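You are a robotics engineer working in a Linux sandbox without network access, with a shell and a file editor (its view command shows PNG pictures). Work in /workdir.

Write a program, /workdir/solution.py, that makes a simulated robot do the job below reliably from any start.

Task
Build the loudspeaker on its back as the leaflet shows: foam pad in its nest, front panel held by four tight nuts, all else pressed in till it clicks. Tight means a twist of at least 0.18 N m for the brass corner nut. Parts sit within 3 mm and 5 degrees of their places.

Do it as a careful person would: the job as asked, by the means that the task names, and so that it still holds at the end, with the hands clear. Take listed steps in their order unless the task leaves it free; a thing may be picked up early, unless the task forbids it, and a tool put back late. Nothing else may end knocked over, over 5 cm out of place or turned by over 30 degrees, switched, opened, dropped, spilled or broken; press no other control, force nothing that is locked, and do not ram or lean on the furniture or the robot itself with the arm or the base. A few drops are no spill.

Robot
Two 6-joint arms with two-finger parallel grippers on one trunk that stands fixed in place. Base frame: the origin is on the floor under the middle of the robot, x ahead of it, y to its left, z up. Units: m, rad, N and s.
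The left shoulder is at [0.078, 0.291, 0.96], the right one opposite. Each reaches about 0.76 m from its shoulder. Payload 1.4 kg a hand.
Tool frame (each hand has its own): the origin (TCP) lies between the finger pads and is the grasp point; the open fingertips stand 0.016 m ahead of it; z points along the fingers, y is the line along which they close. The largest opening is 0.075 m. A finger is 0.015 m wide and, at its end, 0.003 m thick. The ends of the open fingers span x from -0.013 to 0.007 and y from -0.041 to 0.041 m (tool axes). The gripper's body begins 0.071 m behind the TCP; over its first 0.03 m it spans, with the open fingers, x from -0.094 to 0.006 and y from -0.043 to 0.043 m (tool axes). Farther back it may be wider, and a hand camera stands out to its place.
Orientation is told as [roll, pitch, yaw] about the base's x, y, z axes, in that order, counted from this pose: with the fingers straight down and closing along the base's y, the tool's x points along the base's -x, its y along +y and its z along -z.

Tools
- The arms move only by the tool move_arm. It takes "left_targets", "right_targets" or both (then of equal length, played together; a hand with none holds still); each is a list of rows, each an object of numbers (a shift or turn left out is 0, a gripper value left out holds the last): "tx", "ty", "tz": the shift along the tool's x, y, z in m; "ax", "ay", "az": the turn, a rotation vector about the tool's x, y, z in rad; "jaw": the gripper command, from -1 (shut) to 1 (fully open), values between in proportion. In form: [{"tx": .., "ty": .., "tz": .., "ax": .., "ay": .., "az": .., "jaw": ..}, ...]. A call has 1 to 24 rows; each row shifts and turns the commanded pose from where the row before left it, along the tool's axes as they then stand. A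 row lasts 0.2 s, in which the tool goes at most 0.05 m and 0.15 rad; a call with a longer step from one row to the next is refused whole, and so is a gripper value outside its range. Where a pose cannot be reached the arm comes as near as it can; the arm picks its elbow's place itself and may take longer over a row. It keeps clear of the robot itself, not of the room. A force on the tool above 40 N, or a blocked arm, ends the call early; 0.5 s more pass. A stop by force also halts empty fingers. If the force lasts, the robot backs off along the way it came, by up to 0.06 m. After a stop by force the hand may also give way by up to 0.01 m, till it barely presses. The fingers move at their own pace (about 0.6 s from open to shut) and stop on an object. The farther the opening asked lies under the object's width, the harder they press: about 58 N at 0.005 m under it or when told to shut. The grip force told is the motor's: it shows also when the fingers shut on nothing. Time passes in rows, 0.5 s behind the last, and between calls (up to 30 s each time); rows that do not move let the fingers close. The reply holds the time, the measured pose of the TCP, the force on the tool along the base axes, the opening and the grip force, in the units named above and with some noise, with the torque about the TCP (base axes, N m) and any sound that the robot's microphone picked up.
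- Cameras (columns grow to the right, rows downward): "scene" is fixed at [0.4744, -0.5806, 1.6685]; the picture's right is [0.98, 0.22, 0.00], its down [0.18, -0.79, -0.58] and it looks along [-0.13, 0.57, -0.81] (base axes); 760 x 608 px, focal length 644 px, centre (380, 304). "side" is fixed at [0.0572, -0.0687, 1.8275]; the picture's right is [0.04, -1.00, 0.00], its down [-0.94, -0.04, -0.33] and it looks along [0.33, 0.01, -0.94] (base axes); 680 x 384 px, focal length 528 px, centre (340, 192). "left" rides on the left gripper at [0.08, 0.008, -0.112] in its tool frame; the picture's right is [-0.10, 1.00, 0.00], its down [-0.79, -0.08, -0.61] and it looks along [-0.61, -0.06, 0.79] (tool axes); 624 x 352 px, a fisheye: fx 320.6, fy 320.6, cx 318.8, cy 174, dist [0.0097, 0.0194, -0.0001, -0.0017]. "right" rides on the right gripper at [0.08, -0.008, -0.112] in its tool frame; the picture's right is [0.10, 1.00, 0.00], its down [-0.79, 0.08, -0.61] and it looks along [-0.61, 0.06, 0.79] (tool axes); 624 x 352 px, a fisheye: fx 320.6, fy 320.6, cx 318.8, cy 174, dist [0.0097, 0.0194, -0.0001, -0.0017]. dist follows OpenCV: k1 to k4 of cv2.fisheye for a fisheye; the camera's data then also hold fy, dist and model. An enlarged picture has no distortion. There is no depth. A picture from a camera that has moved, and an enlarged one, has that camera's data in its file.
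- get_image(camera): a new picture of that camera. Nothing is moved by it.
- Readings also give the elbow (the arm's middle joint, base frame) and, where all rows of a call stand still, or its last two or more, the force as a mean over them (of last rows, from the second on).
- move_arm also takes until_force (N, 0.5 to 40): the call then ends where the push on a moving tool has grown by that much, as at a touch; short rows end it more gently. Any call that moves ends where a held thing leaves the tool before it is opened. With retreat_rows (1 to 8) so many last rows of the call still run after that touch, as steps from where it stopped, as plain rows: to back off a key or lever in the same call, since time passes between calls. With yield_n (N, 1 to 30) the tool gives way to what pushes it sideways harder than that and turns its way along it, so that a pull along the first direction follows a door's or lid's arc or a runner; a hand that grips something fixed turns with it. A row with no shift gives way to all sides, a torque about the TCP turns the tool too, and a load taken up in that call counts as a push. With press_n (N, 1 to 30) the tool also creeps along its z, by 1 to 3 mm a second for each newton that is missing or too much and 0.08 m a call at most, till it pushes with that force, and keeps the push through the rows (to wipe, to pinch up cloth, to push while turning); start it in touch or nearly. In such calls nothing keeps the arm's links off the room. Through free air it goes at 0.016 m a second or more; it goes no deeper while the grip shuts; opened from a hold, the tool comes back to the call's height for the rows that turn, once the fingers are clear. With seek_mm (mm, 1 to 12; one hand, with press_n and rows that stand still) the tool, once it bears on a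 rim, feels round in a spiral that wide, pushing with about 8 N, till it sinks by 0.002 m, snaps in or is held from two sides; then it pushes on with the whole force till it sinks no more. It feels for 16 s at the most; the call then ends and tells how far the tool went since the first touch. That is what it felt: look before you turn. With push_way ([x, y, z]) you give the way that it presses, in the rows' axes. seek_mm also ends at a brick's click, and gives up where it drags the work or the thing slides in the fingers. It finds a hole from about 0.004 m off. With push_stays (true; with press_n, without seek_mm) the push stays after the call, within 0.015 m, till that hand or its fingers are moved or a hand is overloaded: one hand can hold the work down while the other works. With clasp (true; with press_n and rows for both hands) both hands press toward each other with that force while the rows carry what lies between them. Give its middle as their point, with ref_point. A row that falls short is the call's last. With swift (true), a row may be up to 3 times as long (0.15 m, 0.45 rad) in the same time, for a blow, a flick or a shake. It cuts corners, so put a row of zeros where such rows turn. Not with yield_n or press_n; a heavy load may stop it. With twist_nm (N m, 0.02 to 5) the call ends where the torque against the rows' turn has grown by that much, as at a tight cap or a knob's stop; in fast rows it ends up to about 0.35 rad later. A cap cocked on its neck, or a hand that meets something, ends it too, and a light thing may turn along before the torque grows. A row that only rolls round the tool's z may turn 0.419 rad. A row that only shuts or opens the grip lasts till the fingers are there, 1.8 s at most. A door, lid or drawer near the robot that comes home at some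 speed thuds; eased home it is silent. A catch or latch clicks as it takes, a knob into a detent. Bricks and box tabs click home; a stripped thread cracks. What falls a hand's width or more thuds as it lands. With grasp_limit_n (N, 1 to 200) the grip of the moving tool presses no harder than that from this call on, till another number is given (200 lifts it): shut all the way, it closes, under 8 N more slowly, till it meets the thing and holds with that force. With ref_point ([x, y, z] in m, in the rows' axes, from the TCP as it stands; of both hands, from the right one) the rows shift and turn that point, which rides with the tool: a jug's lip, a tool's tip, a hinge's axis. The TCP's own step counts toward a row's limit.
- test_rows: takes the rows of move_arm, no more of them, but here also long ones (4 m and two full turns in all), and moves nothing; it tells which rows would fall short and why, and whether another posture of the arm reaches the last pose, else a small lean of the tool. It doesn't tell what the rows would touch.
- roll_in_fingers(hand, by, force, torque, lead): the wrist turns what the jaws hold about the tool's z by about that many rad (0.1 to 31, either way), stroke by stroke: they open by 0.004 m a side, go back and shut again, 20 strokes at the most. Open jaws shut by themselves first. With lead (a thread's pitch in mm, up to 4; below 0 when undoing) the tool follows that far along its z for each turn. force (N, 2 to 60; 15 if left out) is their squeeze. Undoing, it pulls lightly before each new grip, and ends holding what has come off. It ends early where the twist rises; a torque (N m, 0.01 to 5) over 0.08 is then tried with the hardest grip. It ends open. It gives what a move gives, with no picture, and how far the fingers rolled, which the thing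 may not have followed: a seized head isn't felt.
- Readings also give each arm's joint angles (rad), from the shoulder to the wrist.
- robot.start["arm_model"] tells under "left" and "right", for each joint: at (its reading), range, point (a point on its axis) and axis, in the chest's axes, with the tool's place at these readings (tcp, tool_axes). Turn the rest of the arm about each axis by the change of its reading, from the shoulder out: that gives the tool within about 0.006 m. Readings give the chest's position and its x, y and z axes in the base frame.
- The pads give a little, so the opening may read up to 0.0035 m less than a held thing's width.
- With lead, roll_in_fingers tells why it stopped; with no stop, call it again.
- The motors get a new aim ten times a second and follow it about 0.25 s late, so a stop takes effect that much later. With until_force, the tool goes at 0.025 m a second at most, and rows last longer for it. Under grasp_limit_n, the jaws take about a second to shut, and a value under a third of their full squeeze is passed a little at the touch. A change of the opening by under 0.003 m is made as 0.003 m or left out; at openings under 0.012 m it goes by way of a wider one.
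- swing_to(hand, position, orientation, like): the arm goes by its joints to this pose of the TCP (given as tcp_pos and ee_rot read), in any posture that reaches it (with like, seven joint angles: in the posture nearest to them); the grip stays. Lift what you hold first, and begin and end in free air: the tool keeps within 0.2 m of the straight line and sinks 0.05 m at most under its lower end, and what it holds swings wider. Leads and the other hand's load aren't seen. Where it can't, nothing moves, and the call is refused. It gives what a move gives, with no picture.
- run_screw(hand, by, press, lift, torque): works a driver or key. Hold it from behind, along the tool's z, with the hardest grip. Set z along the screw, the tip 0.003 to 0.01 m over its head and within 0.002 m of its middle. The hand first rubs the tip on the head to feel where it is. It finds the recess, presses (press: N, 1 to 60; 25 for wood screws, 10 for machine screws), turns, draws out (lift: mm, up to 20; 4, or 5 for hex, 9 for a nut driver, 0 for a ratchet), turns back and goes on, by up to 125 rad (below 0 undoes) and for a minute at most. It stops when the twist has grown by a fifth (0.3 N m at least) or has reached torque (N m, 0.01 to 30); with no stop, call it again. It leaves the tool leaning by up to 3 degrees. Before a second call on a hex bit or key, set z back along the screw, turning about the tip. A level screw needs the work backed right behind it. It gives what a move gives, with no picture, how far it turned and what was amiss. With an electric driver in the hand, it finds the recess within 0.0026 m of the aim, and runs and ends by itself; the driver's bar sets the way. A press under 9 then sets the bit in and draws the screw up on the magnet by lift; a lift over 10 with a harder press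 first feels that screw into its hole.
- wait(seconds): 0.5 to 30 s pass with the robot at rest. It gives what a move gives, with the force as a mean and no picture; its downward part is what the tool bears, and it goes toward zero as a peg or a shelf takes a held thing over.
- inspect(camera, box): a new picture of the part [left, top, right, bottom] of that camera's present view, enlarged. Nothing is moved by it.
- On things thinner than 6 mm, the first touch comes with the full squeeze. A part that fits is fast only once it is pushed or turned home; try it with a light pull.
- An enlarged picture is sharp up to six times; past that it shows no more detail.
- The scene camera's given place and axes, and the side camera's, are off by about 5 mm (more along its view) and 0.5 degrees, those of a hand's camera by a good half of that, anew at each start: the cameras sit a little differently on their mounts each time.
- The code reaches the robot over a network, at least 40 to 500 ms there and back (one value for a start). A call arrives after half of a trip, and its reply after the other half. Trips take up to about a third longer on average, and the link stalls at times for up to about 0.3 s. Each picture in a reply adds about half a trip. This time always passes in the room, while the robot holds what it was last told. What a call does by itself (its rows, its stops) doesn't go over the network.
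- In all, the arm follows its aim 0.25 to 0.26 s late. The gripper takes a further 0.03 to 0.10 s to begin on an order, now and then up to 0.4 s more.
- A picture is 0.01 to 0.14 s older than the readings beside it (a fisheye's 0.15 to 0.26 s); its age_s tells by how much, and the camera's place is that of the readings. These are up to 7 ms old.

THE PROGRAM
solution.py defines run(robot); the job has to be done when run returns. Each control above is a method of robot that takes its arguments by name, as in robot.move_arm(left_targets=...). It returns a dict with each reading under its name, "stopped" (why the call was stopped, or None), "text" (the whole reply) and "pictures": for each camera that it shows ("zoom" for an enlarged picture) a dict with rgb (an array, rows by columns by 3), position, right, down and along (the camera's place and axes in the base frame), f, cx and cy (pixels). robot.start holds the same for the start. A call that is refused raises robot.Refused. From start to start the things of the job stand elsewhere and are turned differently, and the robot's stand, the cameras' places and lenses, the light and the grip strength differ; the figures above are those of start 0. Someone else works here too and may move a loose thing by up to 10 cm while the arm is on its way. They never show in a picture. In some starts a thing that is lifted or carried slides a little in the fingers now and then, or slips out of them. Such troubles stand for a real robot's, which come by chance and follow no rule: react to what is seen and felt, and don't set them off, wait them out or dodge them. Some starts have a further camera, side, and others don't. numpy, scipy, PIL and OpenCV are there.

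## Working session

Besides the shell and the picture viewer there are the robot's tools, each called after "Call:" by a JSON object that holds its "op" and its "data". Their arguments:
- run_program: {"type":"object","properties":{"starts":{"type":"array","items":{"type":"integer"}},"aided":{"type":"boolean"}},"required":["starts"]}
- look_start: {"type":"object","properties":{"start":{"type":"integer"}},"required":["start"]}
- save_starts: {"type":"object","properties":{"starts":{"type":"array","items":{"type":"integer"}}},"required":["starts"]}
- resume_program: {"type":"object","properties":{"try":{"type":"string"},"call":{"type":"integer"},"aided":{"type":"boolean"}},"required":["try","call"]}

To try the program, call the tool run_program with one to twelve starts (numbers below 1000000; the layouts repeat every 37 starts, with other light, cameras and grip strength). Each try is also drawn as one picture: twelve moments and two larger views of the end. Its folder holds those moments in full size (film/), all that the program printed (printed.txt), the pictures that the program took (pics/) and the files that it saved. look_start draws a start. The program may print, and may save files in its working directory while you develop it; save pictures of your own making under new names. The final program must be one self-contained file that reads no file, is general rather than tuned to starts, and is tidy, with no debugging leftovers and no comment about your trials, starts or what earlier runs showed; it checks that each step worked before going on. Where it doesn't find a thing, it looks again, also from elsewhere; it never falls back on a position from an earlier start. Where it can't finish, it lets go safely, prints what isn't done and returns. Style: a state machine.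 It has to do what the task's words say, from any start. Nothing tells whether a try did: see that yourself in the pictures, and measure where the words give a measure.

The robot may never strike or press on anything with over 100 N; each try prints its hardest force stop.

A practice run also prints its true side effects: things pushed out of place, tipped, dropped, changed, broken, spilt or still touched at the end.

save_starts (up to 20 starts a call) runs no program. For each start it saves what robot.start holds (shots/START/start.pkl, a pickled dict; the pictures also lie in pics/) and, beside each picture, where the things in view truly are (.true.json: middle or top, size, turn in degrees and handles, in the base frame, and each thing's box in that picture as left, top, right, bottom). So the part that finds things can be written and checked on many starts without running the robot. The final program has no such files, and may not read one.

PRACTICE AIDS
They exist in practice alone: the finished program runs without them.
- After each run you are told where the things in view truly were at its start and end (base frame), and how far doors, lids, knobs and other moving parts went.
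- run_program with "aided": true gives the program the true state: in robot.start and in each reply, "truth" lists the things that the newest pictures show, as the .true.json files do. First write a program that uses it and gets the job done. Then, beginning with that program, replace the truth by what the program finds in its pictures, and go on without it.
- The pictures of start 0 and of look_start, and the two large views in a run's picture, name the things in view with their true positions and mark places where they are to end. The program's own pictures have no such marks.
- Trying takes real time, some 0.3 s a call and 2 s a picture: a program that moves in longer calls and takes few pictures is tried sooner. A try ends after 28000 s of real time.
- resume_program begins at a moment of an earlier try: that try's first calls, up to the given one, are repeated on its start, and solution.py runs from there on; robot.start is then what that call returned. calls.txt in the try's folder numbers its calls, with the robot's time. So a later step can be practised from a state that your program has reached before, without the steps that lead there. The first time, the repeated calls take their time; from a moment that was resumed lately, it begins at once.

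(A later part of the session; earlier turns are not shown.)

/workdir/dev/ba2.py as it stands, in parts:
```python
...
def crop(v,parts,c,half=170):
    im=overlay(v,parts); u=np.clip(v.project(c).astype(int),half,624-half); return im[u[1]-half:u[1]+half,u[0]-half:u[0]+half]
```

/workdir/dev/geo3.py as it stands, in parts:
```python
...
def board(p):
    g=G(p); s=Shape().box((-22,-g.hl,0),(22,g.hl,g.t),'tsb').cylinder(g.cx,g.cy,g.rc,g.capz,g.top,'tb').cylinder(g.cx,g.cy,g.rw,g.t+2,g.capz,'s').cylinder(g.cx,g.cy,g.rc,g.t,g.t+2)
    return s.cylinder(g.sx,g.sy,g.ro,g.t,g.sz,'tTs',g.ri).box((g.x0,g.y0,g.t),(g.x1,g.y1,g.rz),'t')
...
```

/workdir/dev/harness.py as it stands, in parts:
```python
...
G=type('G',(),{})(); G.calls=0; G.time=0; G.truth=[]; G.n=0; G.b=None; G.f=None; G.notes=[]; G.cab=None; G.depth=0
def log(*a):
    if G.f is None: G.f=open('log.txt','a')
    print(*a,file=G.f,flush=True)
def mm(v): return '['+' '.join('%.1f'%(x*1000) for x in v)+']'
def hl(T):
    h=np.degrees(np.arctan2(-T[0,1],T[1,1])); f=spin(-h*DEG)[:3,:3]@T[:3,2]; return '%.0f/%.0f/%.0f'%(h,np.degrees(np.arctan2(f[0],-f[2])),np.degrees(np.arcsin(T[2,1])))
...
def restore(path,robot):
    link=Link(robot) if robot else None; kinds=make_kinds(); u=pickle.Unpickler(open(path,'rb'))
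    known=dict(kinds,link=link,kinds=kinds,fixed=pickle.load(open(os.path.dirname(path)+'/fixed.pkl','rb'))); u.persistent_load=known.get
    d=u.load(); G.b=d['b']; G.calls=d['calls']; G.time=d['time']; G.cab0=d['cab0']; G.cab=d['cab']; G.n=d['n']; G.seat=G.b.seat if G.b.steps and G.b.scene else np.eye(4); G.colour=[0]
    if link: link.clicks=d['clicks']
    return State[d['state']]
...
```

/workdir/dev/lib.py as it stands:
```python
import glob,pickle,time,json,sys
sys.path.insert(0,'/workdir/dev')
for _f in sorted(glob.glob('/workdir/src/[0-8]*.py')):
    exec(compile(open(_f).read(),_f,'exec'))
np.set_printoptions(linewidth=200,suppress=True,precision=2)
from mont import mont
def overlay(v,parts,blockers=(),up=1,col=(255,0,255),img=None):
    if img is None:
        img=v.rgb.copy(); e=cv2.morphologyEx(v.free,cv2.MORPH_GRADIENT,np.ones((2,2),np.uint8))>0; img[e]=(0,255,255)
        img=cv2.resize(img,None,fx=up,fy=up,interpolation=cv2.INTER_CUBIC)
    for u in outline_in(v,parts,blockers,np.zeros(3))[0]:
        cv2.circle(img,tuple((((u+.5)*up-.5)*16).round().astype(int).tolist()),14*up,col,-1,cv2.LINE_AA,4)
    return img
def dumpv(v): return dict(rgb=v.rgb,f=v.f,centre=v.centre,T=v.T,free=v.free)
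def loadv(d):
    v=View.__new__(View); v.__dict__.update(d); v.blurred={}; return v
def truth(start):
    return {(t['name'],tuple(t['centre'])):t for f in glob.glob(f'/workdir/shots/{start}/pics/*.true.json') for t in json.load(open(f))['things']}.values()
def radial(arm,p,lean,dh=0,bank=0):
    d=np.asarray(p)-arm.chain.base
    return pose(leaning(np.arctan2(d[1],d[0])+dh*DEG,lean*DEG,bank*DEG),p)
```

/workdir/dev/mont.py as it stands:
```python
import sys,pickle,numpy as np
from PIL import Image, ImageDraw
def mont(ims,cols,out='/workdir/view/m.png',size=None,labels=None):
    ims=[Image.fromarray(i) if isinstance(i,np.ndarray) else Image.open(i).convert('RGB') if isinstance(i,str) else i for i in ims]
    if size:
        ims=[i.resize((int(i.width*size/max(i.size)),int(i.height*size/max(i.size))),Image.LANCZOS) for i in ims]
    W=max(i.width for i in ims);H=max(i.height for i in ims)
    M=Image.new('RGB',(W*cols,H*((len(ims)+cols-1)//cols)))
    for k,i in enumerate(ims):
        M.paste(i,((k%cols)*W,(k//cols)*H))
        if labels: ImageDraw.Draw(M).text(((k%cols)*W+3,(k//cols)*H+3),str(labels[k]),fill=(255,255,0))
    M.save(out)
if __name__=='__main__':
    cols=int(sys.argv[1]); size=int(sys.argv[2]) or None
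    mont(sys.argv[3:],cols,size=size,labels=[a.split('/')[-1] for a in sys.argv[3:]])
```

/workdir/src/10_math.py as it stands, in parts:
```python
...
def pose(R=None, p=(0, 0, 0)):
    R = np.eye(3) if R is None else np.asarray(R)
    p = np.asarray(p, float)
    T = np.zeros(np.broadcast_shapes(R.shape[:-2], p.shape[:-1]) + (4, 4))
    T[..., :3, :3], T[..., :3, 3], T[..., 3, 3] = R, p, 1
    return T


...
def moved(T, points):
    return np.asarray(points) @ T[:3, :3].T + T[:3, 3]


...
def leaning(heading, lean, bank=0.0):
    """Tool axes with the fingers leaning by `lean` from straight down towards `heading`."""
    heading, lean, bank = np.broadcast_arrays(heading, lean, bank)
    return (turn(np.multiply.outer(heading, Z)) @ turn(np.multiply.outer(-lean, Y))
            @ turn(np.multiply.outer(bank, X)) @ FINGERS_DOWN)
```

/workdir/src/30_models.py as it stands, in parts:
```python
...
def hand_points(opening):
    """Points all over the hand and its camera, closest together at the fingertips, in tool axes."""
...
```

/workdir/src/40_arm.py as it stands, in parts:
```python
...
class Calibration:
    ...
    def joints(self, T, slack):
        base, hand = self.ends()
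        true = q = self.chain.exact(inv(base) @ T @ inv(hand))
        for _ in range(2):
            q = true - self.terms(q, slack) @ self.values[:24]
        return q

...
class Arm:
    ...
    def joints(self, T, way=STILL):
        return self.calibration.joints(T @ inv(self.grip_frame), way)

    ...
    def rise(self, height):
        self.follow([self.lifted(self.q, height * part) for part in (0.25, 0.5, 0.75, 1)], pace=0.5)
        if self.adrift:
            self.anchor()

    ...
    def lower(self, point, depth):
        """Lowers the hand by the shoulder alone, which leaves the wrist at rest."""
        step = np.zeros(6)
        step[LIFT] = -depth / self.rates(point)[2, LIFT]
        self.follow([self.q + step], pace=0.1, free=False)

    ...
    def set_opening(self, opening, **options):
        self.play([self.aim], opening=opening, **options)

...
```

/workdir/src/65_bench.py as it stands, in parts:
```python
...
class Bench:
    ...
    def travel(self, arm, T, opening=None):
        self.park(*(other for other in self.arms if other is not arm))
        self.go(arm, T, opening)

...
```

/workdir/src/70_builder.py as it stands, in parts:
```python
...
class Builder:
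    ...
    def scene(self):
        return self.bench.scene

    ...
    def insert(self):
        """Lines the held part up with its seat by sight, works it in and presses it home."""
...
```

View /workdir/view/m.png

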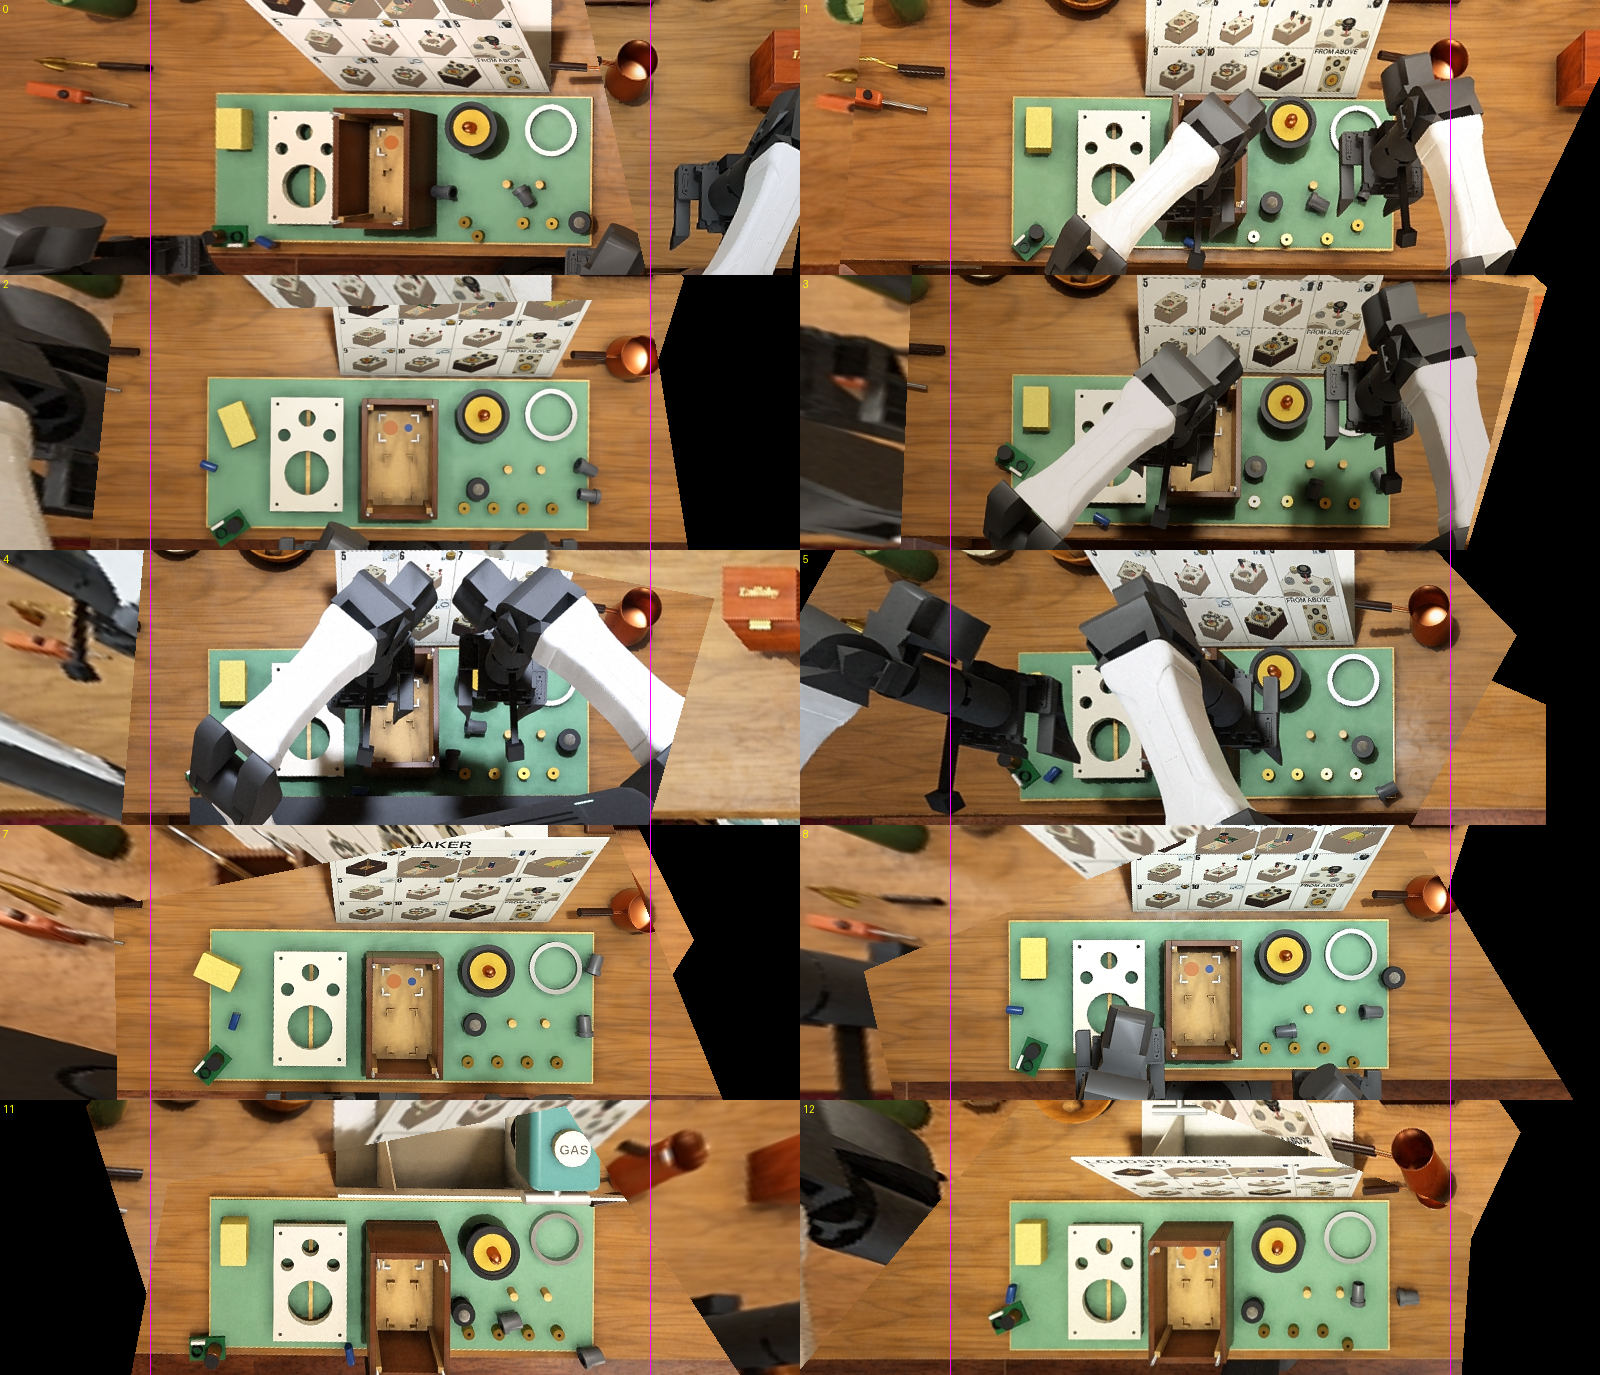

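```bash
cd /workdir/dev && cat > r2.py <<'E'
import harness
from harness import *
for n in (20,21,27,28):
    d=pickle.load(open(f'/workdir/runs/026_start3/v{n:03d}.pkl','rb'))
    print(n,[mm((inv(d['board'])@T)[:3,3]) for k,T,s in d['things'] if k=='capacitor'])
for c in (150,159,181,190):
    restore(f'/workdir/runs/026_start3/ck{c:04d}.pkl',None); b=G.b; a=b.move.arm
    print(c,hl(a.T),mm((inv(b.scene.board)@a.T)[:3,3]),a.q,a.sag*1e3,a.play_width*1e3,a.force,'place q',a.joints(b.move.place.T))
    P=moved(b.move.place.T,hand_points(.016)); print('lowest',(P[:,2].min()-b.scene.board[2,3])*1e3+10.5, a.chain.range.T)
E
python3 r2.py; ls /workdir/runs/026_start3 | grep -v -e '^my' -e '^v0' -e '^ck'; ls /workdir/runs/026_start3/film
```

```text
20 ['[21.4 451.8 10.2]']
21 ['[19.7 452.5 1.0]']
27 ['[16.2 451.1 8.0]']
28 ['[20.0 454.7 -2.0]']
150 -45/45/-0 [-26.7 456.6 42.1] [-0.77  0.39  2.15  0.56  0.77 -1.51] [-1.12 -3.93 -7.41  0.96 -0.75 -1.19] [ 5.43 20.58 14.92 13.19 18.2  13.71] [-0.7  0.  -1.4] place q [-0.86  0.9   1.71  0.81  0.83  1.18]
lowest 3.9791847198287673 [[-2.58 -1.54  0.03 -1.54  0.03 -2.06]
 [ 3.02  2.06  3.05  1.54  3.11  2.06]]
159 120/-49/-1 [16.7 460.8 50.2] [-0.87  0.84  1.69  0.93  0.77  1.14] [-0.81 -3.87 -5.86  3.49 -2.6  -1.41] [ 5.36 23.74 14.45 13.47 19.19 15.32] [0.  1.  0.1] place q [-0.86  0.9   1.71  0.81  0.83  1.18]
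lowest 3.9791847198287673 [[-2.58 -1.54  0.03 -1.54  0.03 -2.06]
 [ 3.02  2.06  3.05  1.54  3.11  2.06]]
181 105/41/-0 [37.2 403.0 40.7] [-0.09  0.6   1.79  0.9   2.24  1.87] [-1.05 -4.17 -6.2   7.88  2.99  0.63] [ 5.27 25.04 15.83 11.87 18.47 17.26] [ 0.3 -0.1 -1.7] place q [-0.87  0.93  1.67  0.89  0.75  1.11]
lowest 2.9934409589498685 [[-2.58 -1.54  0.03 -1.54  0.03 -2.06]
 [ 3.02  2.06  3.05  1.54  3.11  2.06]]
190 121/-50/-0 [16.3 464.1 57.4] [-0.88  0.85  1.65  0.99  0.74  1.12] [-0.9  -5.84 -5.83  2.76  0.02  0.06] [ 5.27 24.68 15.78 14.53 19.82 17.02] [-1.   0.  -0.8] place q [-0.87  0.93  1.67  0.89  0.75  1.11]
lowest 2.9934409589498685 [[-2.58 -1.54  0.03 -1.54  0.03 -2.06]
 [ 3.02  2.06  3.05  1.54  3.11  2.06]]
calls.txt
film
film.png
fixed.pkl
index.txt
log.txt
pics
printed.txt
solution.py
00_0s.png
01_22s.png
02_58s.png
03_107s.png
04_136s.png
05_175s.png
06_250s.png
07_317s.png
08_393s.png
09_501s.png
10_689s.png
11_798s.png
```

```bash
cd /workdir && cat > solution.py <<'E'
import sys; sys.path.insert(0,'/workdir/dev')
import harness
from harness import *
def run(robot):
    restore('/workdir/runs/026_start3/ck0054.pkl',robot); b=G.b.bench; arm=b.arms[0]; B=b.scene.board
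    for head,lean,op in ((120,0,.015),(120,-30,.015),(120,-45,.015),(120,-52,.015),(120,-45,.038),(-45,55,.015)):
        R=leaning(head*DEG,lean*DEG); low=(hand_points(op)@R.T)[:,2].min()
        T=B@pose(R,(.015,.455,-.0105-low+.022))
        b.travel(arm,T,op); arm.set_opening(op); f0=arm.force.copy(); m0=arm.torque.copy()
        for k in range(12):
            arm.lower(np.zeros(3),.003)
            P=moved(arm.T,hand_points(op)); i=P[:,2].argmin()
            log(hl(arm.T),'low %.1f'%((P[i,2]-B[2,3]+.0105)*1e3),mm(hand_points(op)[i]),arm.force-f0,arm.torque-m0,mm(arm.aim-arm.q))
            if arm.force[2]-f0[2]>5: break
        if lean==-45 and op<.02:
            p=robot.get_image(camera='scene')
        arm.rise(.04); log('')
E
```

```text
(no output)
```

Call:
{"op": "resume_program", "data": {"try": "026_start3", "call": 54, "aided": true}}

```text
start 3: the program ran to its end; ended at 240 s after 97 calls; force stops 0; side effects: none; picture: runs/027_start3/film.png
truly, at the start (base frame, m): yellow foam pad middle [0.451, 0.319, 0.784], turned -90.0 degrees; cream front panel middle [0.376, 0.172, 0.789], turned -90.0 degrees; green crossover board middle [0.351, 0.365, 0.785], turned -125.0 degrees; blue capacitor middle [0.235, 0.19, 0.779], turned -96.0 degrees; brass corner nut middle [0.273, -0.112, 0.776], turned 5.0 degrees; brass corner nut middle [0.274, -0.177, 0.776], turned 151.0 degrees; brass corner nut middle [0.271, -0.252, 0.776], turned -90.0 degrees; brass corner nut middle [0.271, -0.31, 0.776], turned -90.0 degrees; woofer middle [0.456, -0.166, 0.803], turned -90.0 degrees; silver trim ring middle [0.456, -0.306, 0.775], turned -90.0 degrees; tweeter middle [0.338, -0.112, 0.786], turned 138.0 degrees; grey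 port tube middle [0.32, -0.359, 0.785], turned 28.0 degrees; grey port tube middle [0.296, -0.23, 0.785], turned 166.0 degrees; speaker cabinet middle [0.376, -0.006, 0.823], turned -90.0 degrees; speaker work board middle [0.376, -0.006, 0.773], turned -90.0 degrees; loudspeaker leaflet middle [0.632, -0.095, 0.893], turned -91.0 degrees
truly, at the end (base frame, m): yellow foam pad middle [0.451, 0.319, 0.784], turned -90.0 degrees; cream front panel middle [0.376, 0.172, 0.789], turned -90.0 degrees; green crossover board middle [0.351, 0.365, 0.785], turned -125.0 degrees; blue capacitor middle [0.235, 0.19, 0.779], turned -96.0 degrees; brass corner nut middle [0.273, -0.112, 0.776], turned 5.0 degrees; brass corner nut middle [0.274, -0.177, 0.776], turned 151.0 degrees; brass corner nut middle [0.271, -0.252, 0.776], turned -90.0 degrees; brass corner nut middle [0.271, -0.31, 0.776], turned -90.0 degrees; woofer middle [0.456, -0.166, 0.803], turned -90.0 degrees; silver trim ring middle [0.456, -0.306, 0.775], turned -90.0 degrees; tweeter middle [0.338, -0.112, 0.786], turned 138.0 degrees; grey port tube middle [0.32, -0.359, 0.785], turned 28.0 degrees; grey port tube middle [0.296, -0.23, 0.785], turned 166.0 degrees; candle snuffer middle [0.577, 0.613, 0.782], turned -92.0 degrees; lighter trigger middle [0.516, 0.655, 0.788], slid to -0.0 (shut 0.0, open 0.003); candle lighter middle [0.513, 0.641, 0.772], turned -100.0 degrees
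truly, parts that move: lighter trigger slides from 0 (shut) to 3 (open) mm: -0 at the start, -0 to -0 on the way, -0 at the end
```

```bash
cd /workdir && cut -c1-150 runs/027_start3/log.txt
```

```text
   jaw 15 -> 15.3
   lower [-34.5 455.0 14.2]
120/-0/1 low 18.5 [-7.5 -10.5 16.0] [-0.2 -1.3 -1.4] [ 0.07 -0.04  0.05] [2.2 14.5 -2.7 -2.4 0.6 1.7]
   lower [-35.8 453.8 9.9]
120/-0/1 low 14.1 [-7.5 -10.5 16.0] [-0.5 -0.8  0.1] [0.06 0.01 0.04] [1.5 17.8 -7.7 4.3 -2.4 1.0]
   lower [-37.0 453.3 7.1]
120/-0/2 low 11.2 [-7.5 -10.5 16.0] [ 0.5 -0.7  0. ] [0.04 0.01 0.05] [3.4 20.5 -5.5 2.5 -1.4 2.9]
   lower [-38.4 452.5 4.5]
120/-0/2 low 8.5 [-7.5 -10.5 16.0] [ 0.6 -1.  -0.9] [0.05 0.   0.02] [2.9 20.9 -5.3 0.8 -1.4 2.4]
   lower [-39.5 451.7 1.9]
120/-0/3 low 5.9 [-7.5 -10.5 16.0] [ 0.2 -1.2  0.2] [0.09 0.   0.03] [2.4 20.3 -3.8 -0.1 -1.4 1.9]
   lower [-41.1 450.8 -1.1]
120/-0/3 low 2.8 [-7.5 -10.5 16.0] [ 0.8 -1.1 -1. ] [ 0.09 -0.02  0.01] [2.9 21.2 -7.8 4.1 -1.4 2.4]
   lower [-41.9 450.6 -2.8]
120/-0/4 low 1.0 [-7.5 -10.5 16.0] [ 1.  -1.7 -0.2] [0.08 0.04 0.06] [2.4 22.8 -3.5 0.2 -3.4 1.8]
   lower [-41.9 450.5 -3.0]
120/-0/4 low 0.8 [-7.5 -10.5 16.0] [ 0.  -0.3  2.4] [0.07 0.01 0.03] [2.4 28.7 -5.8 2.7 -1.5 1.8]
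   lower [-41.9 450.5 -3.0]
120/-0/4 low 0.8 [-7.5 -10.5 16.0] [ 1.  -0.7  1.7] [ 0.07 -0.01  0.07] [2.6 29.0 -5.4 1.9 -1.5 2.0]
   lower [-41.9 450.5 -3.0]
120/-0/4 low 0.8 [-7.5 -10.5 16.0] [ 0.  -1.3  2.2] [0.05 0.02 0.  ] [2.6 29.0 -5.4 1.9 -1.5 2.0]
   lower [-41.9 450.5 -3.0]
120/-0/4 low 0.8 [-7.5 -10.5 16.0] [ 0.5 -0.6  0.8] [ 0.07 -0.01  0.06] [2.6 29.0 -5.4 1.9 -1.5 2.0]
   lower [-41.9 450.6 -3.0]
120/-0/4 low 0.8 [-7.5 -10.5 16.0] [-0.3 -0.5  1.6] [0.09 0.   0.02] [2.8 28.9 -5.1 1.8 -1.5 2.2]

   jaw 15 -> 15.3
   lower [-33.3 452.3 16.4]
119/-30/1 low 19.2 [-7.5 -10.5 16.0] [-0.4 -0.5  1.4] [-0.02 -0.05  0.01] [-1.4 17.6 -3.4 0.3 -2.3 0.3]
   lower [-34.9 450.1 12.1]
119/-30/1 low 14.8 [-7.5 -10.5 16.0] [-1.2 -0.8  0.8] [ 0.01 -0.11 -0.01] [1.4 13.8 -4.1 0.5 -1.1 1.5]
   lower [-35.7 449.4 9.3]
119/-30/2 low 11.9 [-7.5 -10.5 16.0] [-1.2 -0.4  1.5] [ 0.03 -0.03 -0.07] [2.3 20.9 -5.6 3.4 -3.3 -0.2]
   lower [-36.9 448.0 5.6]
119/-30/2 low 8.1 [-7.5 -10.5 16.0] [-0.6 -0.8 -0.6] [-0.02 -0.12  0.01] [2.1 14.7 -1.9 0.2 -1.4 1.8]
   lower [-38.5 446.9 1.8]
119/-31/3 low 4.2 [-7.5 -10.5 16.0] [-0.6 -1.7  0.4] [ 0.   -0.07 -0.05] [3.1 14.8 -2.1 0.0 -2.4 2.8]
   lower [-40.2 445.4 -1.4]
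119/-31/4 low 0.8 [-7.5 -10.5 16.0] [-1.4 -0.3  0.3] [ 0.   -0.09 -0.01] [2.8 17.6 -4.2 0.7 -2.2 3.6]
   lower [-40.8 445.0 -3.0]
119/-31/4 low -0.8 [-7.5 -10.5 16.0] [-2.6  1.4  3.2] [ 0.07 -0.11 -0.03] [2.5 22.6 -2.7 0.6 -2.8 0.1]
   lower [-40.8 445.1 -3.0]
119/-31/4 low -0.8 [-7.5 -10.5 16.0] [-2.7  0.   2.3] [ 0.08 -0.09 -0.04] [2.6 27.6 -3.0 0.9 -2.1 2.0]
   lower [-40.9 445.1 -3.1]
119/-31/4 low -0.9 [-7.5 -10.5 16.0] [-2.1 -0.2  3.4] [ 0.05 -0.09 -0.06] [2.5 27.7 -3.8 1.6 -2.1 2.0]
   lower [-40.9 445.1 -3.0]
119/-31/4 low -0.8 [-7.5 -10.5 16.0] [-1.4 -0.7  2.4] [ 0.06 -0.11 -0.03] [2.4 28.1 -3.4 1.0 -2.0 1.8]
   lower [-40.9 445.1 -3.0]
119/-31/4 low -0.8 [-7.5 -10.5 16.0] [-2.  -0.2  2.2] [ 0.1  -0.09  0.  ] [2.4 27.8 -3.5 1.3 -2.0 1.8]
   lower [-40.9 445.1 -3.1]
119/-31/4 low -0.9 [-7.5 -10.5 16.0] [-1.2 -0.8  2.4] [ 0.03 -0.09  0.01] [2.4 27.5 -3.5 1.5 -2.0 1.8]

   jaw 15 -> 15.3
   lower [-31.1 452.2 16.8]
119/-45/0 low 19.0 [-85.0 -35.5 -58.0] [-0.6  0.3  0.6] [ 0.02 -0.09  0.  ] [-3.4 15.4 -1.3 0.2 -5.0 0.7]
   lower [-31.8 451.1 13.6]
119/-45/1 low 15.4 [-85.0 -35.5 -58.0] [-0.7  0.7  0.8] [-0.01 -0.09 -0.04] [0.2 20.5 -5.0 3.3 -3.5 -2.0]
   lower [-32.6 450.4 12.4]
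119/-45/1 low 13.8 [-96.0 -45.0 -69.0] [-1.3  1.2  0.9] [ 0.   -0.1  -0.04] [1.2 25.4 -4.3 1.2 -2.6 2.2]
   lower [-33.1 450.4 11.0]
119/-45/1 low 12.3 [-96.0 -45.0 -69.0] [-0.7  1.6  0.6] [-0.01 -0.04  0.03] [1.3 25.0 -2.3 1.9 -5.1 -0.0]
   lower [-33.5 449.6 10.3]
119/-45/1 low 11.3 [-96.0 -45.0 -69.0] [-1.1  1.4 -0.1] [ 0.01 -0.08 -0.03] [0.0 27.1 -4.0 0.7 -3.1 0.4]
   lower [-33.5 449.7 9.4]
119/-45/1 low 10.2 [-96.0 -45.0 -69.0] [-0.3  1.4  0.8] [ 0.03 -0.05 -0.01] [1.1 25.2 -0.8 0.7 -2.8 -0.4]
   lower [-34.1 449.3 9.3]
119/-45/1 low 9.7 [-96.0 -45.0 -69.0] [-0.4  0.9  1.8] [ 0.21 -0.02  0.  ] [0.9 26.4 -0.7 -1.4 -3.1 2.8]
   lower [-34.1 449.3 9.2]
119/-45/1 low 9.6 [-96.0 -45.0 -69.0] [-0.4  1.5  1.8] [ 0.17  0.02 -0.02] [0.7 28.8 -2.9 1.5 -3.2 0.5]
   lower [-34.2 449.4 9.2]
119/-45/1 low 9.6 [-96.0 -45.0 -69.0] [0.2 1.2 1.3] [ 0.19 -0.02 -0.01] [1.1 29.0 -2.7 0.8 -3.3 1.0]
   lower [-34.1 449.4 9.2]
119/-45/1 low 9.6 [-96.0 -45.0 -69.0] [-1.2  0.7  2.2] [ 0.17 -0.08 -0.02] [0.5 28.9 -2.6 1.2 -3.2 0.3]
   lower [-34.2 449.4 9.2]
119/-45/1 low 9.6 [-96.0 -45.0 -69.0] [0.2 1.2 2.4] [ 0.17  0.01 -0.01] [0.9 29.2 -3.2 1.2 -3.3 0.8]
   lower [-34.0 449.7 8.9]
119/-45/1 low 9.7 [-96.0 -45.0 -69.0] [0.2 2.6 1.3] [0.21 0.   0.02] [0.9 30.9 -5.6 4.9 -3.5 -1.3]

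   jaw 15 -> 15.3
   lower [-34.7 450.4 29.7]
119/-52/1 low 16.3 [-96.0 -45.0 -69.0] [-1.1  0.4 -0.4] [-0.05 -0.09  0.02] [-2.4 18.6 -7.7 5.0 -3.7 -0.1]
   lower [-35.7 449.3 27.2]
119/-52/1 low 13.2 [-96.0 -45.0 -69.0] [-0.4  1.4  0. ] [-0.05 -0.02  0.05] [-0.1 18.6 -1.2 0.1 -5.5 2.7]
   lower [-36.0 448.8 25.4]
119/-52/1 low 11.0 [-96.0 -45.0 -69.0] [0.3 0.8 0.9] [-0.05 -0.02  0.02] [1.0 26.0 -10.0 9.0 -1.8 -2.2]
   lower [-36.9 447.6 24.0]
119/-52/2 low 9.0 [-96.0 -45.0 -69.0] [-0.6  1.   0.6] [-0.02  0.02  0.01] [-0.4 22.1 -3.3 0.2 -3.9 2.8]
   lower [-37.0 447.5 22.1]
119/-52/2 low 7.2 [-96.0 -45.0 -69.0] [0.1 0.7 0.6] [-0.02 -0.01  0.  ] [0.9 27.5 -10.1 11.1 -3.9 -5.0]
   lower [-37.1 447.5 22.0]
119/-52/2 low 7.1 [-96.0 -45.0 -69.0] [-0.1  2.   1.3] [0.02 0.03 0.01] [0.7 29.2 -6.1 4.7 -3.4 0.4]
   lower [-37.1 447.5 22.0]
119/-52/2 low 7.1 [-96.0 -45.0 -69.0] [0.5 0.8 1.6] [ 0.05  0.01 -0.01] [0.5 29.4 -5.8 4.5 -3.3 0.1]
   lower [-37.1 447.6 22.0]
119/-52/2 low 7.1 [-96.0 -45.0 -69.0] [-0.5  1.5  1.8] [ 0.08  0.03 -0.02] [0.7 29.1 -5.3 4.1 -3.3 0.3]
   lower [-37.4 448.2 22.0]
119/-52/2 low 6.9 [-96.0 -45.0 -69.0] [-0.2  0.   1.5] [ 0.1   0.07 -0.02] [2.4 28.2 -4.4 2.6 -2.8 2.0]
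   lower [-37.4 448.3 22.1]
119/-52/2 low 7.0 [-96.0 -45.0 -69.0] [-0.5  2.2  1.8] [0.09 0.07 0.04] [0.6 29.4 -5.3 3.8 -3.3 0.3]
   lower [-37.4 448.2 22.0]
119/-52/2 low 6.9 [-96.0 -45.0 -69.0] [-1.   0.5  2.5] [0.18 0.07 0.03] [0.3 29.4 -6.3 5.2 -3.2 -0.1]
   lower [-37.3 448.0 22.0]
119/-52/2 low 6.9 [-96.0 -45.0 -69.0] [-1.1  0.9  2.6] [0.19 0.08 0.04] [-0.1 29.8 -6.6 5.4 -3.0 -0.6]

   jaw 38 -> 38.4
   lower [-32.2 458.5 22.1]
120/-45/-0 low 22.7 [-96.0 45.0 -69.0] [ 0.8  1.8 -1.1] [0.02 0.04 0.02] [0.8 24.8 -2.7 2.1 -2.1 2.5]
   lower [-32.8 458.0 20.5]
120/-45/-0 low 21.1 [-96.0 45.0 -69.0] [0.6 0.5 0.4] [0.04 0.04 0.05] [1.3 27.5 -6.9 7.5 -0.8 -1.3]
   lower [-33.6 457.4 18.8]
120/-45/0 low 19.2 [-96.0 -45.0 -69.0] [ 0.   1.4 -1. ] [0.03 0.09 0.04] [0.9 27.2 -6.6 6.6 -2.2 0.5]
   lower [-34.2 456.8 16.8]
120/-46/0 low 16.8 [-96.0 -45.0 -69.0] [ 1.   1.3 -0.2] [0.01 0.06 0.06] [0.3 24.9 -3.1 3.4 -2.8 1.4]
   lower [-35.0 456.1 14.1]
120/-46/1 low 13.6 [-96.0 -45.0 -69.0] [0.2 0.4 0.2] [0.02 0.03 0.02] [1.3 25.1 -8.0 8.5 -0.4 -0.8]
   lower [-36.2 454.9 11.3]
120/-46/1 low 10.0 [-96.0 -45.0 -69.0] [-0.2  1.  -0.2] [0.06 0.06 0.05] [0.4 21.8 -3.1 3.7 -3.4 0.8]
   lower [-36.2 455.1 10.9]
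120/-46/1 low 9.7 [-96.0 -45.0 -69.0] [ 0.1 -0.1  1.3] [0.17 0.09 0.02] [1.1 33.2 -8.4 9.1 -1.3 -1.7]
   lower [-36.2 455.3 10.9]
120/-46/1 low 9.7 [-96.0 -45.0 -69.0] [0.3 0.8 1.6] [0.21 0.1  0.03] [0.8 31.8 -4.6 5.1 -1.8 0.5]
   lower [-36.4 455.5 10.8]
120/-46/1 low 9.6 [-96.0 -45.0 -69.0] [-0.7  1.7  0.3] [0.25 0.1  0.04] [1.2 31.8 -5.2 5.3 -1.9 1.1]
   lower [-36.3 455.5 10.9]
120/-46/1 low 9.7 [-96.0 -45.0 -69.0] [-0.2  1.5  1.9] [0.26 0.07 0.02] [0.2 32.4 -5.3 5.7 -1.6 -0.2]
   lower [-36.2 455.3 10.9]
120/-46/1 low 9.7 [-96.0 -45.0 -69.0] [0.8 1.6 1.7] [0.28 0.1  0.03] [-0.1 32.6 -6.3 6.7 -1.5 -0.6]
   lower [-36.1 454.9 10.8]
120/-46/1 low 9.6 [-96.0 -45.0 -69.0] [0.5 1.6 2. ] [0.24 0.13 0.02] [-0.7 31.7 -4.9 5.1 -2.0 1.2]

   jaw 15 -> 15.3
   lower [-37.1 455.0 26.0]
-45/55/-1 low 18.1 [102.0 26.0 -95.0] [-1.4 -2.4 -1.3] [ 0.01 -0.06 -0.02] [1.7 21.4 -7.6 5.2 -4.8 -1.9]
   lower [-38.6 453.6 21.4]
-45/55/-2 low 13.0 [102.0 26.0 -95.0] [-2.  -1.6 -1.2] [ 0.01 -0.07 -0.01] [0.9 16.8 -7.3 5.8 -0.3 0.2]
   lower [-40.2 452.0 17.8]
-45/55/-2 low 9.2 [102.0 26.0 -95.0] [-2.2 -1.2 -0.8] [ 0.01 -0.06  0.  ] [-0.2 20.8 -7.2 2.5 -2.1 1.0]
   lower [-41.3 450.9 14.8]
-45/55/-3 low 6.1 [102.0 26.0 -95.0] [-0.9 -0.3  0.2] [ 0.01 -0.09 -0.04] [0.2 21.5 -5.5 2.3 -2.2 1.2]
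   lower [-42.8 449.8 10.3]
-45/54/-4 low 1.5 [102.0 26.0 -95.0] [-2.  -1.5 -0.2] [ 0.01 -0.09 -0.03] [0.6 20.4 -11.4 11.7 -2.8 -4.7]
   lower [-44.9 448.2 6.1]
-45/55/-4 low -3.0 [102.0 26.0 -95.0] [-1.4 -2.4 -0.7] [ 0.06 -0.1  -0.01] [1.6 16.6 -4.3 -0.9 -1.2 4.8]
   lower [-46.7 446.7 1.4]
-45/54/-5 low -7.8 [102.0 26.0 -95.0] [-1.2 -1.3 -1.3] [ 0.03 -0.08 -0.06] [0.3 18.9 -9.7 8.5 -3.0 -2.5]
   lower [-48.8 445.1 -2.8]
-45/54/-6 low -12.3 [102.0 26.0 -95.0] [-0.7 -1.7 -0.5] [ 0.03 -0.08 -0.07] [1.5 18.2 -7.1 3.4 -1.6 0.9]
   lower [-49.6 444.2 -5.1]
-45/55/-6 low -14.9 [102.0 26.0 -95.0] [-2.3 -1.2  1.8] [ 0.06 -0.06  0.03] [0.7 24.4 -7.5 6.1 -0.0 0.3]
   lower [-49.7 444.2 -5.3]
-45/54/-7 low -15.0 [102.0 26.0 -95.0] [-2.9 -1.3  2.1] [ 0.04 -0.06  0.01] [0.2 32.2 -7.7 5.5 -2.5 -0.3]
   lower [-49.8 443.7 -5.3]
-45/55/-6 low -15.1 [102.0 26.0 -95.0] [-2.3 -0.6  1.9] [ 0.02 -0.08 -0.02] [-0.1 31.2 -5.7 2.6 -0.6 2.7]
   lower [-49.6 444.2 -5.3]
-45/55/-6 low -15.1 [102.0 26.0 -95.0] [-2.4 -1.4  2.2] [ 0.05 -0.02 -0.01] [1.1 33.2 -8.9 7.6 -1.5 -2.2]
```

```bash
cd /workdir && ls runs/027_start3/pics runs/027_start3/film | head -60 | tr '\n' ' '; python3 - <<'E'
import sys; sys.path.insert(0,'dev')
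from mont import *
a=Image.open('shots/9/pics/000_scene.png').crop((400,120,640,320)).resize((720,600),Image.LANCZOS)
b=Image.open('shots/5/pics/000_scene.png').crop((130,20,400,245)).resize((720,600),Image.LANCZOS)
mont([a,b],2)
E
```

```text
runs/027_start3/film: 00_0s.png 01_22s.png 02_39s.png 03_58s.png 04_76s.png 05_94s.png 06_105s.png 07_125s.png 08_148s.png 09_174s.png 10_206s.png 11_240s.png  runs/027_start3/pics: 066_zoom.json 066_zoom.png 126_scene.json 126_scene.png 
```

View /workdir/view/m.png

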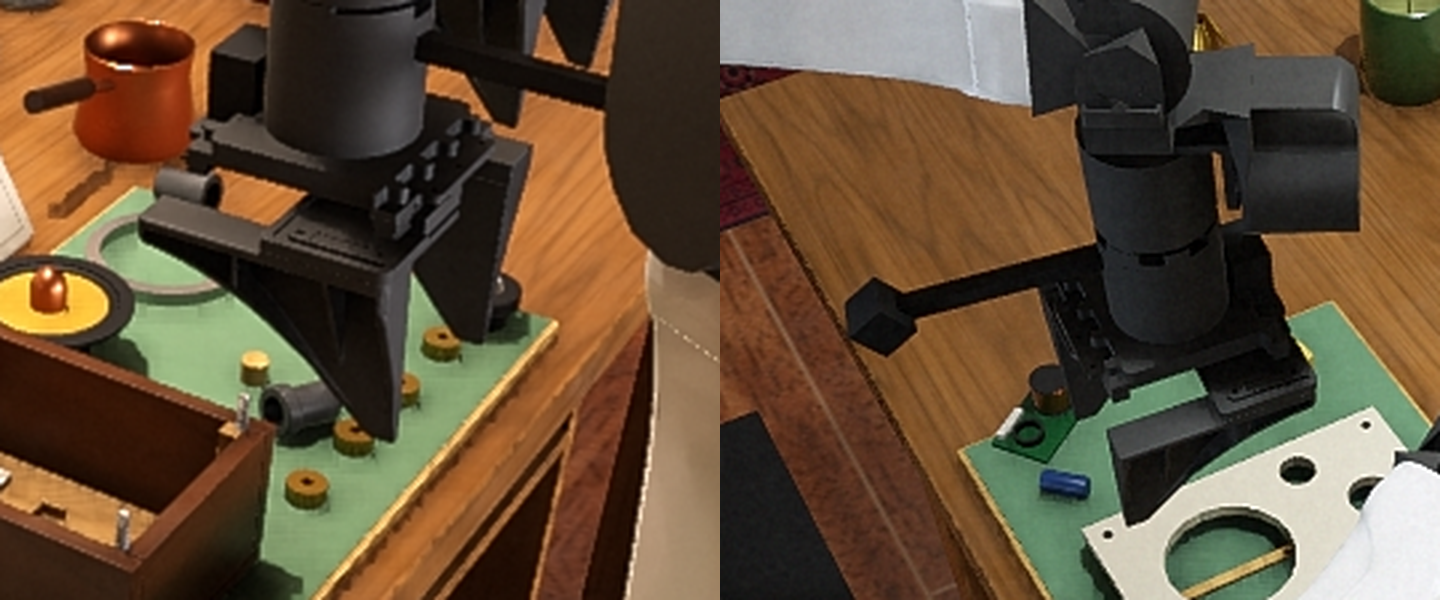

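```bash
cd /workdir && sed -n '124,142p;189,194p' runs/026_start2/log.txt | cut -c1-170; python3 dev/mont.py 4 400 runs/026_start2/my0{21,26,27,28,33,53,58,61}_*.jpg
```

```text
PICK foam call 170 t 315 cpu 37
   see foam l 22/5/-0 0.73 col 0.65 moved [0.5 0.9 0.2] 0.1deg tilt 0 true-est [-3.0 -0.5 0.9] yaw 113.0 tilt 0 rel.cab [57.0 313.0 13.5] #25
   trim 23/6/0 [-0.1 0.8 0.0] -> [-0.1 0.8 0.0] 0 calls
   jaw 0 -> 42.3
   see foam l 22/5/0 0.54 col 0.65 moved [1.3 -4.9 1.0] 0.6deg tilt 1 true-est [-3.9 4.4 -0.1] yaw 113.0 tilt 0 rel.cab [57.0 314.0 13.5] #26
INSERT foam call 177 t 327 cpu 37
   held 0.68 [0.0 -0.4 -0.0 1.4 -1.7 6.3] w 40.3 true-est [-0.8 5.7 1.6] yaw 90.0 tilt 0 rel.cab [-47.0 5.0 43.5] #27
   cabinet 0.60/233 [-0.7 -1.7 -0.1] [-3.0 2.5 4.1] total [0.1 0.4 6.2] #28
   held 0.65 [-0.1 -0.5 -0.3 7.3 -8.6 1.0] w 40.3 true-est [-0.0 6.2 0.5] yaw 90.0 tilt 0 rel.cab [-46.0 3.0 33.5] #29
   cabinet 0.58/207 [-0.2 -0.2 0.1] [-2.1 4.4 0.1] total [-0.1 0.2 6.3] #30
   trim 0/5/1 [-1.7 -2.0 0.3] -> [-0.2 -0.2 -0.1] 2 calls
   lower [-2.0 -0.7 1.7]
   in [-2.0 -0.7 1.7]
   in [-1.6 -0.2 0.1]
   push 3 [-2.3 -1.1 -0.7] [ 1.7 -0.1  4.7]
   jaw 61 -> 61.2
CHECK foam call 194 t 351 cpu 37
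   cabinet 0.67/334 [-0.5 -0.3 0.7] [-1.0 5.7 -3.3] total [-0.6 -0.3 3.0] #31
   see foam l 45/-1/-0 0.39 col 0.65 moved [0.3 -0.7 5.0] 3.3deg tilt 3 true-est [-0.7 4.8 -5.7] yaw 90.0 tilt 0 rel.cab [-47.0 1.0 23.5] #32
PICK foam call 315 t 564 cpu 56
   see foam l 0/4/2 0.80 col 0.18 moved [-0.8 -2.9 2.2] 2.0deg tilt 1 true-est [-1.8 1.5 3.3] yaw 90.0 tilt 0 rel.cab [-47.0 1.0 23.5] #46
   trim 0/5/1 [-0.1 0.5 -0.8] -> [-0.1 0.5 -0.8] 0 calls
   jaw 0 -> 45.5
   see foam l 0/5/1 0.82 col 0.18 moved [1.5 2.6 0.4] 1.5deg tilt 2 true-est [-2.4 -1.9 2.9] yaw 90.0 tilt 0 rel.cab [-46.0 1.0 23.5] #47
INSERT foam call 324 t 579 cpu 57
```

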